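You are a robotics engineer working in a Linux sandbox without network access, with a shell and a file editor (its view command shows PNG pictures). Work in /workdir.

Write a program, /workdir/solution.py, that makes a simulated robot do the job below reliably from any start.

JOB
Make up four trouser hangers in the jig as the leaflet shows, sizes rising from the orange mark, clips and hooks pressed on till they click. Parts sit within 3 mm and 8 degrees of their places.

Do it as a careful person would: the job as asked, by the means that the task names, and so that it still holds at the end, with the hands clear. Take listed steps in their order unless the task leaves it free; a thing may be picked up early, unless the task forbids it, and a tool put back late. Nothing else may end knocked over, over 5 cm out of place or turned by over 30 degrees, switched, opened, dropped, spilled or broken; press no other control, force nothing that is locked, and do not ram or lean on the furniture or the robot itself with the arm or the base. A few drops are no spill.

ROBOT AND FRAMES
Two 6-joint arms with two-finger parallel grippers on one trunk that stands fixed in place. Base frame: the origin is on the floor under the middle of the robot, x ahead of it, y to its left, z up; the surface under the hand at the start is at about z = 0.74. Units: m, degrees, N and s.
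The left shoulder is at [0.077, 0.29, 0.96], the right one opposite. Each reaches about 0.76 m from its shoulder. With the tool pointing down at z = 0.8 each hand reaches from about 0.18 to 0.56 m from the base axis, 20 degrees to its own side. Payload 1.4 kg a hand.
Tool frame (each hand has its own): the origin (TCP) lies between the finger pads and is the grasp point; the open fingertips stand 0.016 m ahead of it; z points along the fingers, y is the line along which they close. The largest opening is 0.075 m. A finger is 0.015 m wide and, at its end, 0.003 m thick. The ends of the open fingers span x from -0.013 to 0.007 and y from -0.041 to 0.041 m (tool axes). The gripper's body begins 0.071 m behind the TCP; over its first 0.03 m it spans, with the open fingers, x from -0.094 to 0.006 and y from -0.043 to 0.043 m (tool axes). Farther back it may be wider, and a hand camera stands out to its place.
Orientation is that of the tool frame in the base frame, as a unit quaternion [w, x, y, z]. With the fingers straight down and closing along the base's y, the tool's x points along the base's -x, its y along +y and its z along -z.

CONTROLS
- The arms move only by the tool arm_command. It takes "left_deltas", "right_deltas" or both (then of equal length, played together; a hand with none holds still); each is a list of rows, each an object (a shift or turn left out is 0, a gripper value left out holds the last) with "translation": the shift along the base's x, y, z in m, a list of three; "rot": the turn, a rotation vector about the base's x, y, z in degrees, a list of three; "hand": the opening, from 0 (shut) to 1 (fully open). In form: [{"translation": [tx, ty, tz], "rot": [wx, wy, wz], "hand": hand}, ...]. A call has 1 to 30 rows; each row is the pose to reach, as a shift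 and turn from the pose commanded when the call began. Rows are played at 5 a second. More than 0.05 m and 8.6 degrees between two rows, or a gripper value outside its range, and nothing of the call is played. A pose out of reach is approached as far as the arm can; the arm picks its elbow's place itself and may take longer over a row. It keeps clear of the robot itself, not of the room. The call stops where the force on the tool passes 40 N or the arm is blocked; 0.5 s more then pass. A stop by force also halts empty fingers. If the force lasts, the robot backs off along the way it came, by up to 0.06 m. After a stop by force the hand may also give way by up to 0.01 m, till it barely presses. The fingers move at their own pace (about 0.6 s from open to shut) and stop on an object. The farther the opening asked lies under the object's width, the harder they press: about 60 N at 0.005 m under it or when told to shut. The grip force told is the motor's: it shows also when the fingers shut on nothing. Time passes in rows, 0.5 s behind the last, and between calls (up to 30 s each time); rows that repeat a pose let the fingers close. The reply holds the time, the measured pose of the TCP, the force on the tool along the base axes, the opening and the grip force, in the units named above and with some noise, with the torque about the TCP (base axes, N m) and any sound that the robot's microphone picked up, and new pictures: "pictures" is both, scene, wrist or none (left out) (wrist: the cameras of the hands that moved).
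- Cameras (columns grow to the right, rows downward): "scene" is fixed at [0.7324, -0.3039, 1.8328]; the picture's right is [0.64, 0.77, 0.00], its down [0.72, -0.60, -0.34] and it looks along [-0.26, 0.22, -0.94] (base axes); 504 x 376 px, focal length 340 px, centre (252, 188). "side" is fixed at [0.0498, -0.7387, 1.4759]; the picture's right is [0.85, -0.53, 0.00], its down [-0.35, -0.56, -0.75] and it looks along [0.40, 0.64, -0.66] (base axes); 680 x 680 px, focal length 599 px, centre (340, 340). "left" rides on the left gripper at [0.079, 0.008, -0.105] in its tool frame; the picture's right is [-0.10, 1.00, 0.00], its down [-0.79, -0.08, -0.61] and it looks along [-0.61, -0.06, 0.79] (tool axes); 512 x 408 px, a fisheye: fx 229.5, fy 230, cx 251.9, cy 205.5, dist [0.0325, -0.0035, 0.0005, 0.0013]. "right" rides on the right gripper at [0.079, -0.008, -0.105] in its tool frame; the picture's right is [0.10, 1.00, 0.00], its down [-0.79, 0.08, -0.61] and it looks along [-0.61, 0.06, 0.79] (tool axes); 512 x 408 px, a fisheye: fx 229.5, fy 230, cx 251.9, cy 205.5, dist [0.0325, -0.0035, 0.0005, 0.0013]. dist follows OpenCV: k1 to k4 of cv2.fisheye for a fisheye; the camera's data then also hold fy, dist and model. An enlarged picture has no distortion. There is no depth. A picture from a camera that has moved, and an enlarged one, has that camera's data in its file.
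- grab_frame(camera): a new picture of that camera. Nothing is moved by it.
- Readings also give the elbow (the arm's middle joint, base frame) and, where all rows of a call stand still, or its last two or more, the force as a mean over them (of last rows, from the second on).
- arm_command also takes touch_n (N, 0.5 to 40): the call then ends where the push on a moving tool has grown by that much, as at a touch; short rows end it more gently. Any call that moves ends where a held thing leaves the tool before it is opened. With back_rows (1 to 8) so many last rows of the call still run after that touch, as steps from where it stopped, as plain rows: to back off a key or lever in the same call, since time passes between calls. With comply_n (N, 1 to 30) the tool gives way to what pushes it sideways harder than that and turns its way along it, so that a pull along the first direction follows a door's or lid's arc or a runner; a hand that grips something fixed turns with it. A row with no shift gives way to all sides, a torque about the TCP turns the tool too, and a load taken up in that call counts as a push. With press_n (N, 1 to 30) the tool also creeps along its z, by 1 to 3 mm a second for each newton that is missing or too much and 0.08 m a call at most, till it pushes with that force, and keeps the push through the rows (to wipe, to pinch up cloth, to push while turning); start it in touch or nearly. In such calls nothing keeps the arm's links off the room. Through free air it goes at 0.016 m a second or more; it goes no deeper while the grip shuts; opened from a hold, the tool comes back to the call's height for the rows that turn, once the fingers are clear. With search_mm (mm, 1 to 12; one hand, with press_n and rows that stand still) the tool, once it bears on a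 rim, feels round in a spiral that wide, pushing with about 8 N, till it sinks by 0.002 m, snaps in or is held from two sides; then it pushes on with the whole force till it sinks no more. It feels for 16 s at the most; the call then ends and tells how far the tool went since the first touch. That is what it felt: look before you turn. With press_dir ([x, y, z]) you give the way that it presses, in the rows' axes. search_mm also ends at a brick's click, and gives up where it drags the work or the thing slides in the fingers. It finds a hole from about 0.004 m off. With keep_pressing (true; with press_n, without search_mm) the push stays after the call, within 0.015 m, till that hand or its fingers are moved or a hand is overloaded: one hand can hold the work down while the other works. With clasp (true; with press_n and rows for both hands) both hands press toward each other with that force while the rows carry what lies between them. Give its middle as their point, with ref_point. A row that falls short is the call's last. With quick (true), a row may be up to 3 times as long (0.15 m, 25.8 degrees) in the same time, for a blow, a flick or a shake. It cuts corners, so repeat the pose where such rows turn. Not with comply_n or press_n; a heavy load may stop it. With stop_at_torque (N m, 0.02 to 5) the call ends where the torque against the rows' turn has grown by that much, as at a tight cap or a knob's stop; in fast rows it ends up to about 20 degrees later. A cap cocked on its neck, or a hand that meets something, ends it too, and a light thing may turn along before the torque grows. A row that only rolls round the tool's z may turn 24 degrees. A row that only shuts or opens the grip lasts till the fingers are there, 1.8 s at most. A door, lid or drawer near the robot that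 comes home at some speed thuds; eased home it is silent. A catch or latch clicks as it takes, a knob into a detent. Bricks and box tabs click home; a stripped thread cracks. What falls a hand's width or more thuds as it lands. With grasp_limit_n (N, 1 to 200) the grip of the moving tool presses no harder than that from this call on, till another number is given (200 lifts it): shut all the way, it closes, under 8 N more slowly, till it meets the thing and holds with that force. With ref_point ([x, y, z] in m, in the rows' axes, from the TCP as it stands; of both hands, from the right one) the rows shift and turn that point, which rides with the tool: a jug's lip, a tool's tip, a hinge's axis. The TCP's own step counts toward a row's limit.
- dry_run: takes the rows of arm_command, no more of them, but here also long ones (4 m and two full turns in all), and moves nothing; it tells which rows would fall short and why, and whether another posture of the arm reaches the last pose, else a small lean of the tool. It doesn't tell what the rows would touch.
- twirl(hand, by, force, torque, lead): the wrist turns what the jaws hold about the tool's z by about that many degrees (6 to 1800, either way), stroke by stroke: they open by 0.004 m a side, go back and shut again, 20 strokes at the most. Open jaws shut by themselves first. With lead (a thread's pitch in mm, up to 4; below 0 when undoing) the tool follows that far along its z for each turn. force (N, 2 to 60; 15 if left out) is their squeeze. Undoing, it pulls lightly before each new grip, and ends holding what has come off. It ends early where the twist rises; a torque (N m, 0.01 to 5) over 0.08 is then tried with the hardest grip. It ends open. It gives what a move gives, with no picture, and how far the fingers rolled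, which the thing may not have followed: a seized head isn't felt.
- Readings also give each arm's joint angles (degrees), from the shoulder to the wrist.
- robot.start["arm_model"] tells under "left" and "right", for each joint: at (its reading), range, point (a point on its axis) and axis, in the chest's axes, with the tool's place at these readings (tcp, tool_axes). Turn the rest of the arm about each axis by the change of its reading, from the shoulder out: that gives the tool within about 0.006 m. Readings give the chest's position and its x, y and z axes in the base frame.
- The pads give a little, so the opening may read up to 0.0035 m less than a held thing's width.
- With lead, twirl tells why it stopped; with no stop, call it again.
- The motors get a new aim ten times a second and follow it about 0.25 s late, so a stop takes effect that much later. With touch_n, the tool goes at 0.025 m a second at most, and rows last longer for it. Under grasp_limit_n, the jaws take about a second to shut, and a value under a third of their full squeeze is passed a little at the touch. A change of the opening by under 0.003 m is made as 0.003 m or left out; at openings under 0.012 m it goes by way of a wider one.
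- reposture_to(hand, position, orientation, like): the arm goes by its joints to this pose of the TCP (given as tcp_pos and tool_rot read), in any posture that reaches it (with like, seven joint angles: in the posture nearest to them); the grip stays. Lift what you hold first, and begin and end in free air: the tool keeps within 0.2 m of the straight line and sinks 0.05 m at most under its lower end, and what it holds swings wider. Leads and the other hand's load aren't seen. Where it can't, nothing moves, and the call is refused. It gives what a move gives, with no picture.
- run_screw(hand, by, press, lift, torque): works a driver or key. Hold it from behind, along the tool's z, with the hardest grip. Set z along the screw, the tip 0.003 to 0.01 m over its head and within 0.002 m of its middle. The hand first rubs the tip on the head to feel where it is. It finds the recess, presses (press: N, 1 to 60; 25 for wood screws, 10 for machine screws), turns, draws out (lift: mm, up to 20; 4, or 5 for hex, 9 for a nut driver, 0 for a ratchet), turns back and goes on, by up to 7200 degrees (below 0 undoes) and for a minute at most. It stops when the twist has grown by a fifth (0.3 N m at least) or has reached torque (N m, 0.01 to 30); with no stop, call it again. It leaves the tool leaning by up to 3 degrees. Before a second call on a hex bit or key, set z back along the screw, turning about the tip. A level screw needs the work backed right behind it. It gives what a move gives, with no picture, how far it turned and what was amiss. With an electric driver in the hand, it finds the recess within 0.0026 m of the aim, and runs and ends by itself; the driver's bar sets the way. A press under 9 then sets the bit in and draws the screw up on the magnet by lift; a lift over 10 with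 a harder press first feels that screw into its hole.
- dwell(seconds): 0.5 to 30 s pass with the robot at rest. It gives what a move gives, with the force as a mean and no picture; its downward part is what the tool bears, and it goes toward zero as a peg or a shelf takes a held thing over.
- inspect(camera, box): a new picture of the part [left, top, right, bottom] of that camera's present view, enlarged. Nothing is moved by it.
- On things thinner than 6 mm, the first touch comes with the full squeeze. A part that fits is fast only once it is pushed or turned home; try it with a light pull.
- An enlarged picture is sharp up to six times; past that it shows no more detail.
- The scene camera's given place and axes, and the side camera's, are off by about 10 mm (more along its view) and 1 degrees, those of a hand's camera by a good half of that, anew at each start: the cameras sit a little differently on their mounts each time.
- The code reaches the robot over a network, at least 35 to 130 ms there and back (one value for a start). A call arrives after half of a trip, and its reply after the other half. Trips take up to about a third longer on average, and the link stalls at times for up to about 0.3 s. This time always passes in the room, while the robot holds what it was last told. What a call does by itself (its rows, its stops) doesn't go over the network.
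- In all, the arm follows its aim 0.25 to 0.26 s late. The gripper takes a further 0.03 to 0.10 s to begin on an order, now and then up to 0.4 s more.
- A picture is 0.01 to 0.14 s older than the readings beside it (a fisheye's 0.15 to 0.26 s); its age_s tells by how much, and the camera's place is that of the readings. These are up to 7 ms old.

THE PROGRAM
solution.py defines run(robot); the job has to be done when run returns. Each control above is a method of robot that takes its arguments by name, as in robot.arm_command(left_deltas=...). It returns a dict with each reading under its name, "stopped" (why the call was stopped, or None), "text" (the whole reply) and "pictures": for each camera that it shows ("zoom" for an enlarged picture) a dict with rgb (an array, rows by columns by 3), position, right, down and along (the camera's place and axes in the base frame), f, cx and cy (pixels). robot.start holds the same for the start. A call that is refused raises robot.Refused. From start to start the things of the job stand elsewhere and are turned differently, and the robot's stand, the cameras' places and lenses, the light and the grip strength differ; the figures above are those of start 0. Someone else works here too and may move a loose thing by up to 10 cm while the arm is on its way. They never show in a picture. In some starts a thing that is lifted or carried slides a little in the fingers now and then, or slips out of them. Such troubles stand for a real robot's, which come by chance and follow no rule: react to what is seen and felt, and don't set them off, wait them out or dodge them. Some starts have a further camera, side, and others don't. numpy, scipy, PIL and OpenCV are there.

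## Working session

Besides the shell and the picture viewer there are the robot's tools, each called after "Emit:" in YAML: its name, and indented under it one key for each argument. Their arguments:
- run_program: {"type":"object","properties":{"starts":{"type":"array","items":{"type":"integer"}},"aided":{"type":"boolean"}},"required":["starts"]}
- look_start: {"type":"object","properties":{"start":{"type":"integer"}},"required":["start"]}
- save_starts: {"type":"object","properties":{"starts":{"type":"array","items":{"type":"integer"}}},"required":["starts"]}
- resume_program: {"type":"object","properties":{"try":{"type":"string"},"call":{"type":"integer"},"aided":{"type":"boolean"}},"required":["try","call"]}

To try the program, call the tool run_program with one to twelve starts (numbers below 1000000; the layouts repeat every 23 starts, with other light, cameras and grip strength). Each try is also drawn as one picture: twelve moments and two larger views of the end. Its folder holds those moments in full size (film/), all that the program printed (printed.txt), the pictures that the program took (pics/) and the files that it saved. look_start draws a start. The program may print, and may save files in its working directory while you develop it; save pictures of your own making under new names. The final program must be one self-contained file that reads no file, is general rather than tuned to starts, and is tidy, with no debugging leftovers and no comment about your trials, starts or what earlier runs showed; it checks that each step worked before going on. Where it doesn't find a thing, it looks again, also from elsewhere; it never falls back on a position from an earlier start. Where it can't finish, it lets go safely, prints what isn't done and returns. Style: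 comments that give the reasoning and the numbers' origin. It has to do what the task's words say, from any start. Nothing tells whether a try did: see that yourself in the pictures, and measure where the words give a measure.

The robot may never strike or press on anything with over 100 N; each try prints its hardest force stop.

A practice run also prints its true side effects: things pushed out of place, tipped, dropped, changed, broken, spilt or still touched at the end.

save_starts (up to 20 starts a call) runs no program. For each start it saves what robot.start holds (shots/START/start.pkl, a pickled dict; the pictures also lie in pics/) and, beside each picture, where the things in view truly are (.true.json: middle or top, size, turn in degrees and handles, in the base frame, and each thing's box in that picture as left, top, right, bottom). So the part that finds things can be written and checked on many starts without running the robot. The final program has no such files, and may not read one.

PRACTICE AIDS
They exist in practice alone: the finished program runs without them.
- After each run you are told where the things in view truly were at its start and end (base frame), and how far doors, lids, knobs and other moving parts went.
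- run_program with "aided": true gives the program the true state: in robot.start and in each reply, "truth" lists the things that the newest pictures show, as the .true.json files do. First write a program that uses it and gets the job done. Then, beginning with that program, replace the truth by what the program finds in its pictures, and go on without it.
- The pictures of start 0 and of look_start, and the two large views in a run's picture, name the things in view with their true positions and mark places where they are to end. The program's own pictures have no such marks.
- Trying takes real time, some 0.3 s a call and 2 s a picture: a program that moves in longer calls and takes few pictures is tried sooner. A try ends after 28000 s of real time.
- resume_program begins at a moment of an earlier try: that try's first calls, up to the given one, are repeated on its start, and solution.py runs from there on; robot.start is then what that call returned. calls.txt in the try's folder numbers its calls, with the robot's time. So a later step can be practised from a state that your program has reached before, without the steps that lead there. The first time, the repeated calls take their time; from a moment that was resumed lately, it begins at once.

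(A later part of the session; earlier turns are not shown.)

```bash
cd /workdir; cat src/plan.py src/route.py
```

```text
# ---------------------------------------------------------------- room for the hands
def hand_skin():
    """Points on a shut hand, the side each moves to as it opens, and the room each needs."""
    groups = []
    for s, finger in zip((-1, 1), FINGERS):
        tip = np.vstack([finger.pieces[0], np.array(box((-3.5, 5.5), (0, s * 2.5), (16,))) / 1000])
        groups += [(skin([piece], mm / 1000), s) for piece, mm in zip([tip, *finger.pieces[1:]], (3, 6, 10, 11))]
    body = [box((-94, 6), (-43, 43), (-90, -71)), box((-94, -70), (-22, 22), (-110, -90)),
            lathe([(29, -90), (29, -195)], 12, (-44, 0)), box((-16, 76), (-8, 8), (-129, -120)),
            [(x, y, z) for y in (-19, 19) for x, z in ((70, -123), (84, -138), (101, -125), (88, -109))]]
    groups.append((skin([np.array(p) / 1000 for p in body], 0.011), 0))
    points = np.vstack([p for p, _ in groups])
    sides = np.concatenate([np.full(len(p), s) for p, s in groups])
    # The fingertips are placed to a millimetre; the hand's tilt adds to that farther back.
    return points, sides[:, None] * [0, 0.5, 0], 0.0006 + 0.045 * norm(points - [0.002, 0, 0.016], axis=1)


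HAND, HAND_SIDES, HAND_ROOM = hand_skin()
TIPS = HAND[:, 2] > 0.012
HAND_CORNERS = np.array([(*p, 1000) for p in box((-94, 6), (-43, 43), (-80, -190)) + [(101, 0, -125)]]) / 1000
BOARD_RIM = [np.array(box(x, y, (-10, 0))) / 1000 for s in (-1, 1)
             for x, y in (((s * 169 - 20, s * 170 - 20), (-430, 430)), ((-190, 150), (s * 429, s * 430)))]
JIG_SKIN = np.vstack([skin([p], 0.0025) for p in [p for p in JIG.pieces if p[:, 2].max() > 0.005] + BOARD_RIM])


def distances(tree, points, most):
    """How far each point is from the tree's points; infinite beyond `most`, which saves time."""
    return tree.query(points, distance_upper_bound=most)[0]


def hand_points(T, opening):
    return apply(T, HAND + opening * HAND_SIDES)


def link_centres(side, q):
    """Centres of 50 mm balls that cover the arm from the shoulder to the wrist motors."""
    points, axes, _ = chain(side, q)
    forearm = points[2] + rz(q[0]) @ ry(q[1] + q[2]) @ [-0.06, 0, 0.04]
    return np.vstack([np.linspace(points[1], points[2], 6)[1:], np.linspace(forearm, points[3], 6),
                      points[4], points[4] - 0.045 * axes[4]])


def from_plate(points):
    """Distances from the plate that the arms stand on."""
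    x, y, z = points.T
    return norm(np.maximum([x - 0.15, np.abs(y) - 0.48, np.abs(z - 0.83) - 0.04], 0), axis=0)


def in_sight(eye, target):
    """Whether a camera sees a place, and 2 cm round it, past the robot's plate."""
    return PLATE.first_hit(eye, target[None] - 0.02 * X)[0] > 1


def from_body(points):
    """The least distance of some points from the robot's plate, the arms' feet and the mast."""
    x, y, z = points.T
    feet = np.hypot(np.hypot(x - 0.06, np.abs(y) - 0.3), np.maximum(z - 0.96, 0)) - 0.058
    return min(from_plate(points).min(), feet.min(), np.hypot(np.maximum(x, 0), y).min() - 0.062)


def berth(side, q, opening=0.035):
    """How much nearer the robot would let an arm come to its body: as dry_run tells, it keeps 16 mm."""
    joints, _, T = chain(side, q)
    hand, balls = hand_points(T, opening), link_centres(side, q)
    return min(from_body(hand), from_body(balls[-2:]) - 0.024, from_plate(balls[6:-2]).min() - 0.045,
               cdist(np.linspace(joints[1], joints[2], 6), hand[::3]).min() - 0.046) - 0.016


def may_push(arm, T, force):
    """Whether the robot accepts the aim that pushes down with this force; it lies well beyond the tool's pose T."""
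    q = arm.posture(T)
    aim = q + force * arm.give(q)
    return berth(arm.side, q) > 0.012 and berth(arm.side, aim) > 0.004 and leeway(aim) > -2


class Space:
    """Everything that a hand must keep off: the ground, the furniture, the fixture and some parts."""

    def __init__(self, jig, parts, but=None):
        # What lies on the table is in front of the leaflet's foot.
        self.jig, self.foot = jig, max(0.2, apply(inv(jig), but.centre())[0] + 0.045 if but else 0)
        skins = [apply(part.T, part.kind.skin) for part in parts if part is not but]
        self.tree = cKDTree(np.vstack([apply(jig, JIG_SKIN), *skins]), balanced_tree=False)

    def gaps(self, points, most=0.025):
        local = apply(inv(self.jig), points)
        z = points[:, 2]
        # The leaflet leans back behind the board, and odds and ends lie to its left.
        foot = np.where(np.abs(local[:, 1] + 0.04) < 0.29, self.foot, 0.26)
        leaflet = (z - TABLE_TOP - 2.2 * (local[:, 0] - foot)) / 2.4
        clutter = np.maximum(0.53 - local[:, 1], z - TABLE_TOP - 0.06)
        return np.minimum.reduce([distances(self.tree, points, most), z - ground(self.jig, points),
                                  leaflet, clutter, from_plate(points) - 0.002])

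    def room(self, T, opening):
        return (self.gaps(hand_points(T, opening), 0.016) - HAND_ROOM).min()

    def arm_room(self, arm, T):
        """The room round the forearm and the wrist motors, which hang as low as the hooks when the hand leans."""
        balls = link_centres(arm.side, np.nan_to_num(arm.posture(T)))[8:]
        return distances(self.tree, balls, 0.09).min() - 0.05


def arms_apart(a, qa, b, qb):
    """The room between one arm's links and the other's links and hand, and the other way round."""
    balls = [link_centres(arm.side, q) for arm, q in ((a, qa), (b, qb))]
    hands = [hand_points(fk(arm.side, q), 0.05)[::6] for arm, q in ((a, qa), (b, qb))]
    return min(cdist(*balls).min() - 0.1, *(cdist(balls[k], hands[1 - k]).min() - 0.055 for k in (0, 1)))


# ---------------------------------------------------------------- grasps
class Hold:
    """A place to grip a part (mm): between two faces along `axis`, or, if round, anywhere across it.

    At need it may be taken as far off as `span`. With `fitting` it serves to put the part in its place.
    """

    def __init__(self, centre, span, axis, width, cost, fitting=False, round_=False, squares_up=False):
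        self.centre, self.span = np.array(centre) / 1000, np.array(span) / 1000
        self.axis, self.width = unit(axis), width / 1000
        self.cost, self.fitting, self.round, self.squares_up = cost, fitting, round_, squares_up


BARS.holds = [Hold((0, 0, 32), (0, 0, 4), Z, 12, 0, fitting=True, round_=True)] + \
    [Hold((0, y, 12), (0, 6, 3), X, 7, 0.5, fitting=True) for y in (-26, 26)] + \
    [Hold((0, y, 9), (0, 9, 0), Z, 18, 0.5) for y in (-45, -28, 28, 45)]
CLIPS.holds = [Hold((0, 0, 45), (6, 0, 5), Y, 22, 0, fitting=True, squares_up=True)] + \
    [Hold((0, 0, z), span, axis, width, 0.2, squares_up=True)
     for z in (10, 24) for span, axis, width in (((6, 0, 7), Y, 22), ((0, 7, 7), X, 17))] + \
    [Hold((0, 0, 28), (5, 6, 0), Z, 56, 2.5, squares_up=True)]
for each in MARKERS:
    each.holds = [Hold((0, 0, 9), (0, 0, 4), Z, 22, 0, fitting=True, round_=True),
                  Hold((0, 0, 8), (7, 7, 0), Z, 16, 1, squares_up=True)]
# A hook is held by the very top of its collar, or the fingertips would stand on the marker before it clicks.
HOOKS.holds = [Hold((0, 0, 26.7), (0, 0, 0.5), Z, 15, 0, fitting=True, round_=True)] + \
    [Hold((0, 0, LOOP_Z), (0, 0, 0), rx(a * DEG) @ Y, 44, 0.5) for a in (-10, 5, 20, 35, 50)] + \
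    [Hold((0, *at), (0, 0, 0), X, 4, 1.2) for at in WIRE[3:-1:3]]
# A curved wire that is pinched in its own plane may roll over between the pads, so it costs more.
HOOKS.holds += [Hold((0, *(a + b) / 2), (0, 0, 0), (0, *(b - a)), 4, 2.5, round_=True)
                for a, b in zip(WIRE[::2], WIRE[1::2])]
# With the loop between the fingers the hand can only lean along the bar. Across the loop it leans, and reaches, ahead.
# But so the hook can swing about the pinch, which makes this the last choice.
HOOKS.holds += [Hold((0, 0, LOOP_Z), (0, 0, 0), Y, 44, 6, fitting=True)]


class Grasp:
    """The tool at T, opened so far, about to take a hold; `grip` is the tool's pose in the part's frame then."""

    def __init__(self, arm, hold, T, grip, opening, cost):
        self.arm, self.hold, self.T, self.grip, self.opening, self.cost = arm, hold, T, grip, opening, cost


def closings(hold, T, may_turn=False):
    """Directions to close along, each with the turn that the fingers give the part, and a cost."""
    axis = T[:3, :3] @ hold.axis
    level = unit(np.cross(axis, UP)) if abs(axis[2]) < 0.97 else unit(np.cross(axis, X))
    if hold.round:
        return [(rot(axis * a * DEG) @ level, np.eye(3), 0) for a in range(0, 360, 15)]
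    turns = [(np.zeros(3), 0)]
    if hold.squares_up and may_turn:
        turns += [(s * 16 * DEG * about, 1) for s in (-1, 1) for about in (level, np.cross(axis, level))]
    return [(s * rot(turn) @ axis, rot(turn), cost) for turn, cost in turns for s in (-1, 1)]


# Where a hold is pinched, in the tool's frame: 7 mm from the fingers' ends.
PINCH = np.array([0.0005, 0, 0.0085])


def bite(point):
    """How far inside the outline of a finger pad a point of the tool's frame lies."""
    x, z = point[0], point[2]
    return min(0.007 - x, 0.0155 - z, (0.0212 - x - z) / 1.41, (x + 0.0055 + 0.83 * (0.0145 - z)) / 1.3)


def strain(ease):
    """A cost for postures near a limit."""
    return 1.5 * np.maximum(0, 1 - ease / 14) ** 2


def awkwardness(arm, tools, least=3, entry=None):
    """The cost of working with the tool at these poses: least with level fingers and a slight lean.

    With `entry` the work is to fit a part. At a lean of 53 degrees the hand camera is level with the fingertips and
    no longer sees into the jig.
    """
    ease = arm.ease(tools, shifted(tools, (entry.hover + 0.004 if entry else 0.04) * UP))
    lean = np.arctan2(-tools[..., 2, 0], -tools[..., 2, 2]) / DEG
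    ahead = (tools[..., 0, :] @ HAND_CORNERS.T).min(-1)
    cost = 5 * tools[..., 2, 1] ** 2 + ((lean - 15) / 50) ** 2 + strain(ease) + ramp(ahead, 0.19, 0.15)
    if entry:
        cost = np.where(lean < 58, cost + (np.maximum(lean - 28, 0) / 14) ** 2, np.inf)
    possible = (ease > least) & (np.abs(tools[..., 2, 1]) < 0.55) & (np.abs(lean - 20) < 65 - 3 * least)
    return np.where(possible, cost, np.inf)


def own_room(kind, grip, opening):
    """The room between the hand and the part that it is round."""
    return (distances(kind.tree, hand_points(grip, opening), 0.012) - np.minimum(HAND_ROOM, 0.003)).min()


def checked(arm, kind, T, space, hold, centre, tool, squared, cost):
    """The grasp near `tool` for which there is room, lifted clear of the ground if need be; else None."""
    lift = max((ground(space.jig, tips) + 0.0013 - tips[:, 2]).max()
               for tips in (hand_points(tool, hold.width + extra)[TIPS] for extra in (0, 0.009)))
    for more in (0, 0.002, 0.004):
        at = shifted(tool, (max(lift, 0) + more) * UP)
        depth = bite(apply(inv(at), centre))
        if depth < 0.001:
            break
        if own_room(kind, inv(squared) @ at, hold.width + 0.005) < 0:
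            continue
        room = space.room(at, hold.width + 0.009)
        if room < -0.004:
            break
        if room > 0 and space.room(at, hold.width) > 0:
            # The aim that holds the soft arm in a pose can lie a centimetre nearer to the body than the pose itself.
            spare = min(berth(arm.side, arm.posture(shifted(at, up * UP)), hold.width + 0.018) for up in (0, 0.03))
            if not spare > 0 or space.arm_room(arm, at) < 0:
                break
            beside = (distances(space.tree, hand_points(at, hold.width + 0.009), 0.016) - HAND_ROOM).min()
            cost += 5 * ramp(spare, 0.014, 0) + 2 * ramp(beside, 0.004, 0) + 0.5 * max(0, 4.5 - depth * 1000)
            for extra, dearer in ((0.018, 0), (0.013, 0.3), (0.009, 0.8)):
                opening = hold.width + extra
                if own_room(kind, inv(T) @ at, opening) > 0 and (extra < 0.01 or space.room(at, opening + 0.003) > 0):
                    return Grasp(arm, hold, at, inv(squared) @ at, opening, cost + dearer)
    return None


LEANS = np.array([pose(ry(-a * DEG)) for a in range(-30, 72, 5)])


def grasps(arm, kind, T, space, fitting=False, onward=None, each=2, dice=None):
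    """Ways for an arm to hold a part that is at T, roughly the best first, `each` to a closing direction or else all.

    `onward` tells what grips (the tool's poses in the part's frame) would cost afterwards.
    With `dice` the holds are varied at random, to find a way at the end of the reach or in a tight corner.
    """
    def vary(by):
        return np.asarray(by) * (dice.uniform(-1, 1, 3) if dice else 0.0)

    options, entry = [], kind.entry if fitting and not onward else None
    for hold in kind.holds:
        for y, turn, cost in closings(hold, T, not entry) if hold.fitting or not fitting else ():
            askew = rot(vary([8 * DEG] * 3))
            y, centre = askew @ y, apply(T, hold.centre + vary(hold.span))
            if abs(y[2]) < 0.55:
                down = unit(y[2] * y - UP)
                tools = (pose(np.c_[np.cross(y, down), y, down] @ rot(vary([0, 2.5 * DEG, 0])), centre) @ LEANS
                         @ pose(None, -np.abs(vary([0.003, 0, 0.004])) - PINCH))
                squared, taken = T if hold.round else turned(T, askew @ turn, centre), []
                costs = hold.cost + cost + awkwardness(arm, tools, 1 if dice else 3, entry) + (3 if dice else 0)
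                if onward and np.isfinite(costs).any():
                    costs += onward(inv(squared) @ tools)
                options += [(costs[k], k, taken, (hold, centre, tools[k], squared))
                            for k in np.nonzero(np.isfinite(costs))[0]]
    for cost, k, taken, option in sorted(options, key=lambda o: o[0]):
        if not each or (len(taken) < each and all(abs(k - other) > 2 for other in taken)):
            grasp = checked(arm, kind, T, space, *option, cost)
            if grasp:
                taken.append(k)
                yield grasp


def last_resorts(arms, kind, T, space):
    dice = np.random.default_rng(0)
    for _ in range(150):
        for arm in arms:
            yield from grasps(arm, kind, T, space, dice=dice)


def best(found, count):
    return sorted(itertools.islice(found, count), key=lambda f: f.cost)


for each in KINDS:
    each.tree = cKDTree(each.skin)
    # Turned by any of its twins, a part looks and fits the same.
    each.twins = np.array([pose(rz(a * DEG)) for a in range(0, 360, {HOOKS: 360, BARS: 180, CLIPS: 180}.get(each, 10))])


def setting(kind, held, places, space, slack=0.0):
    """The best way to lower a held part into one of these poses without changing the grip; else None.

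    With `slack` less room will do, and at need the part may go in as far askew as its seat allows.
    """
    arm, width = held.arm, held.hold.width
    tries = [(places, 0, 25)]
    if slack:
        shares = np.unique(np.array(box(*[np.linspace(-1, 1, 5)] * 3)) * (kind.entry.askew > 0), axis=0)
        askew = np.array([nudged(T, np.r_[0, 0, 0, share * kind.entry.askew]) for share in shares for T in places])
        tries.append((askew, np.repeat((shares ** 2).sum(1), len(places)), 200))
    for poses, dearer, most in tries:
        tools = poses @ held.grip
        costs = awkwardness(arm, tools, 1.8 if slack else 3, kind.entry) + dearer
        for k in np.argsort(costs)[:most]:
            if (np.isfinite(costs[k]) and space.room(tools[k], width + 0.009) > -slack
                    and may_push(arm, tools[k], kind.entry.push) and space.arm_room(arm, tools[k]) > -slack
                    and all(space.room(shifted(tools[k], up * UP), width) > -slack for up in (0.008, 0.016, 0.025))):
                return Grasp(arm, held.hold, tools[k], held.grip, width + 0.009, costs[k])
    return None


def passes(kind, held, wanted, slack=0.0):
    """Of the wanted grasps, those that a second hand can take while the first one holds the part."""
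    width = held.hold.width
    tree = cKDTree(np.vstack([hand_points(backed(held.grip, back), width + extra)
                              for back, extra in ((0, 0), (0, 0.01), (0.02, 0.01))]), balanced_tree=False)
    need = 0.003 + 2.5 * HAND_ROOM - slack
    for grasp in wanted:
        opening = grasp.hold.width + 0.014
        for grip in kind.twins @ grasp.grip:
            if all((distances(tree, hand_points(backed(grip, back), gap)[::step], 0.03) > need[::step]).all()
                   and (not back or own_room(kind, backed(grip, back), gap) > 0)
                   for back, gap, step in ((0, opening, 12), (0, grasp.hold.width, 1), (0, opening, 1),
                                           (0.012, opening, 2), (0.025, opening, 2))):
                yield Grasp(grasp.arm, grasp.hold, None, grip, opening, grasp.cost)


TURNS = np.array([pose(R) for R in Rotation.random(1500, random_state=0).as_matrix()])


def station(kind, giver, taker, space, start, dice=None):
    """Where to hand over a part that comes from `start`, and at what cost. With `dice` the choice is varied.

    In case it should fall, the part stays low, away from the table's edge and on its own side of the jig.
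    """
    def roomy_at(place):
        hands = [(g.arm, backed(place @ g.grip, back)) for back in (0, 0.045) for g in (giver, taker)]
        points = np.vstack([apply(place, kind.coarse)] + [hand_points(T, 0.05)[::8] for _, T in hands])
        if space.gaps(points).min() < 0.022 or min(space.arm_room(*hand) for hand in hands) < 0.02:
            return False
        postures = [(arm, arm.posture(T)) for arm, T in hands]
        return (all(arms_apart(*postures[0], *other) > 0.01 for other in postures[1::2])
                and all(berth(arm.side, q, 0.06) > 0.015 for arm, q in postures))

    spots = np.array(box((-0.11, -0.06, 0), (-0.22, 0, 0.22), (0.07, 0.11, 0.18)))
    x, y, z = spots.T
    crossing = y * apply(inv(space.jig), start)[1] < 0
    risks = 10 * (z - 0.07) + 9 * np.maximum(-0.04 - x, 0) + 1.2 * crossing + 2 * (y == 0)
    risks += 3 * dice.random(len(spots)) if dice else 0
    found, least = None, np.inf
    for risk, spot in sorted(zip(risks, apply(space.jig, spots)), key=lambda o: o[0]):
        if risk + 0.2 > least:
            break
        places, costs = shifted(TURNS @ pose(None, -kind.centre), spot), np.full(len(TURNS), risk)
        for grasp in (giver, taker):
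            tools = places @ grasp.grip
            ease = grasp.arm.ease(tools, backed(tools, 0.045))
            keep = (ease > 5) & ((tools[:, 2] @ HAND_CORNERS.T).min(1) > BOARD_TOP + 0.01)
            places, costs = places[keep], (costs + strain(ease / 1.5))[keep]
        for k in np.argsort(costs)[:6]:
            if costs[k] < least and roomy_at(places[k]):
                found, least = places[k], costs[k]
    return found, least

# ---------------------------------------------------------------- from where a part lies to where it belongs
class Step:
    """What to do next with a held part, and the cost of all that remains."""

    def __init__(self, cost=np.inf, what=None, grasp=None, place=None):
        self.cost, self.what, self.grasp, self.place = cost, what, grasp, place

    def __lt__(self, other):
        return self.cost < other.cost


def grips_in_air(arm, kind):
    """Grasps from all sides, for a hand that only holds a part while the other takes it anew."""
    for hold in kind.holds:
        for y, _, _ in closings(hold, np.eye(4))[::6 if hold.round else 1]:
            for lean in range(0, 360, 30) if hold.cost < 2 else ():
                z = rot(y * lean * DEG) @ unit(np.cross(y, X if abs(y[0]) < 0.9 else Y))
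                grip = pose(np.c_[np.cross(y, z), y, z], hold.centre) @ pose(None, -PINCH)
                if own_room(kind, grip, hold.width + 0.005) > 0:
                    yield Grasp(arm, hold, None, grip, None, hold.cost)


def free_spots(space, arms, radius):
    """The 40 spots beside the jig that best offer so much room within these arms' reach, and their costs."""
    spots = apply(space.jig, [(x, y, 0) for x in np.arange(-0.16, 0.13, 0.02) for y in np.arange(-0.36, 0.39, 0.02)
                              if x < -0.145 or abs(y) > 0.16])
    spots = spots[spots[:, 0] > 0.27]
    reach = sum(np.maximum(norm((spots - BASE[arm.side])[:, :2], axis=1) - 0.46, 0) for arm in arms)
    costs = 8 * reach + 100 * np.maximum(radius - space.tree.query(spots + 0.03 * UP)[0], 0)
    keep = np.argsort(costs)[:40]
    return spots[keep], costs[keep]


class Route:
    """Plans the grasps that take a part to `goal`: directly, from hand to hand, or by laying it down."""

    def __init__(self, arms, part, goal, space, failed, dice):
        kind, self.start = part.kind, part.centre()
        self.arms, self.kind, self.space, self.places = arms, kind, space, goal @ kind.twins
        self.failed, self.dice = failed, dice
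        self.finals = {arm: self.last_grasps(arm, goal) for arm in arms}

    def last_grasps(self, arm, goal):
        """Grasps with which an arm can fit the part: a varied choice or, at the end of its reach, all there are."""
        for each in (4, None):
            found = grasps(arm, self.kind, goal, self.space, fitting=True, each=each)
            found = best((g for g in found if may_push(arm, g.T, self.kind.entry.push + 5)), 30)
            if len(found) > 7:
                break
        return found

    def surcharge(self, grasp):
        """A grasp costs more for each one like it that has failed."""
        return 2 * sum(f.arm is grasp.arm and f.hold is grasp.hold and norm(f.grip - grasp.grip) < 0.6
                       for f in self.failed)

    def ranked(self, found):
        found = [Grasp(g.arm, g.hold, g.T, g.grip, g.opening, g.cost + self.surcharge(g)) for g in found]
        return sorted(found, key=lambda g: g.cost)

    def directly(self, held, slack=0.0):
        end = held.hold.fitting and setting(self.kind, held, self.places, self.space, slack)
        return Step(end.cost, 'fit', end) if end else Step()

    def by_hand(self, held, again=False, slack=0.0, limit=np.inf):
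        other, = (arm for arm in self.arms if arm is not held.arm)
        if self.kind in MARKERS or not self.finals[held.arm if again else other]:
            return Step()
        wanted = self.ranked(self.finals[other])
        if again:
            wanted = sorted(grips_in_air(other, self.kind), key=lambda g: g.cost + 3 * self.dice.random())
        steps, dice = [Step()], self.dice if len(self.failed) > 1 else None
        for taker in itertools.islice(passes(self.kind, held, wanted, slack), 40 if again else 10):
            if 2.5 * (1 + again) + taker.cost > min(limit, min(steps).cost) or len(steps) > 3:
                break
            rest = self.by_hand(taker).cost if again else 0
            if rest < np.inf:
                place, cost = station(self.kind, held, taker, self.space, self.start, dice)
                steps += [Step(2 + taker.cost + cost + rest, 'pass', taker, place)] * (place is not None)
        return min(steps)

    def resting_places(self):
        """Poses in which the part could be let go on a free spot of the board, and their costs."""
        spots, spot_costs = free_spots(self.space, self.arms, 0.06)
        places, costs = [], []
        for R, cost in self.kind.releases:
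            for yaw in range(0, 360, 20):
                T = pose(rz(yaw * DEG) @ R) @ pose(None, -self.kind.centre)
                lift = 0.0005 - apply(T, self.kind.shape.corners)[:, 2].min()
                places += [shifted(T, spot + lift * UP) for spot in spots]
                costs += list(spot_costs + cost)
        return np.array(places), np.array(costs)

    def layings(self, held):
        """Ways to lay a held part down on a free spot, the easiest first."""
        places, costs = self.resting_places()
        costs = costs + awkwardness(held.arm, places @ held.grip) + self.dice.random(len(costs))
        arm, opening, space = held.arm, held.hold.width + 0.012, self.space
        order = [k for k in np.argsort(costs)[:600] if np.isfinite(costs[k])]
        # Where the hand itself would touch the board first, the part has to fall the last few millimetres.
        for fall, k in itertools.product((0.001, 0.004, 0.009, 0.016), order):
            tool, points = shifted(places[k] @ held.grip, fall * UP), apply(places[k], self.kind.coarse)
            if ((hand_points(tool, opening)[:, 2] - HAND_ROOM > BOARD_TOP).all()
                    and distances(space.tree, points, 0.01).min() > 0.007
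                    and np.allclose(ground(space.jig, points), BOARD_TOP) and space.room(tool, opening) > 0
                    and berth(arm.side, arm.posture(tool), opening) > 0.012 and space.arm_room(arm, tool) > 0.005):
                grasp = Grasp(arm, held.hold, tool, held.grip, opening, 0)
                yield Step(8 + costs[k] + 200 * fall, 'lay', grasp, places[k])

    def by_table(self, held):
        """Lay the part down so that, if possible, the next grasp leads to the goal."""
        steps = [Step()]
        for step in itertools.islice(self.layings(held), 8):
            onward = self.first_grasp(come_to_rest(self.kind, step.place, self.space.jig), may_lay=False).cost
            steps.append(Step(step.cost + min(onward, 20), 'lay', step.grasp, step.place))
            if onward < 1.5 * len(steps):
                break
        return min(steps)

    def next_step(self, held):
        """The part is in the hand, a little off what was planned: allow for that."""
        step = self.directly(held, 0.0015)
        step.cost += self.surcharge(held)
        for again, worth in ((False, 5), (True, 9)):
            if step.cost > worth:
                step = min(step, self.by_hand(held, again, 0.002, step.cost))
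        return step if step.cost < 14 else min(step, self.by_table(held))

    def first_grasp(self, T, may_lay=True, must_lay=False):
        """How to take up the part from the pose T."""
        def at_goal(grips):
            return awkwardness(arm, self.places[:, None] @ grips, entry=kind.entry).min(0)

        kind, space, steps = self.kind, self.space, [Step()]
        for arm in self.arms if not must_lay else ():
            found = grasps(arm, kind, T, space, fitting=True, each=None, onward=at_goal)
            for grasp in self.ranked(best(found, 40)):
                if grasp.cost < min(steps).cost:
                    steps.append(Step(grasp.cost + self.directly(grasp).cost, 'fit', grasp))
        if min(steps).cost < 3.5:
            return min(steps)
        each = 4 if kind in MARKERS else 2
        picks = self.ranked(g for arm in self.arms for g in best(grasps(arm, kind, T, space, each=each), 25))
        picks = picks or self.ranked(best(last_resorts(self.arms, kind, T, space), 10))
        for again in (False, True) if not must_lay else ():
            for grasp in picks[:8] if again else picks:
                left = min(steps).cost - grasp.cost
                if left > (7 if again else 3):
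                    steps.append(Step(grasp.cost + self.by_hand(grasp, again, limit=left).cost, 'pass', grasp))
        if may_lay and min(steps).cost == np.inf:
            steps += [Step(grasp.cost + next(self.layings(grasp), Step()).cost, 'lay', grasp) for grasp in picks[:12]]
        return min(steps)


def come_to_rest(kind, T, jig):
    """Where a part will be after it is let go at T, just above the board."""
    part = Part(kind, T)
    if kind in MARKERS and T[2, 2] > 0.7:
        part.T = turned(T, rot(unit(np.cross(T[:3, 2], UP)) * math.acos(min(T[2, 2], 1))), part.centre())
    part.let_rest(jig)
    return part.T


for each in BARS, CLIPS, HOOKS:
    each.releases = [(rot(np.cross(R[:, 2], UP) * tilt * DEG) @ R, cost + abs(tilt) / 10) for tilt in (0, -15, 15)
                     for R, cost in [(ON_FACE, 0), (ON_BACK, 0)] + [(ON_SIDE, 1), (ON_SIDE.T, 1)] * (each is CLIPS)]
# A marker that is let go within 54 degrees of upright (11 mm radius, middle 8 mm up) rocks on to its end.
for each in MARKERS:
    each.releases = [(ry(tilt * DEG) @ rz(spin * DEG), cost) for tilt, cost in ((0, 0), (15, 0.3), (30, 0.8), (90, 4))
                     for spin in range(0, 360 if tilt else 1, 30)]
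```

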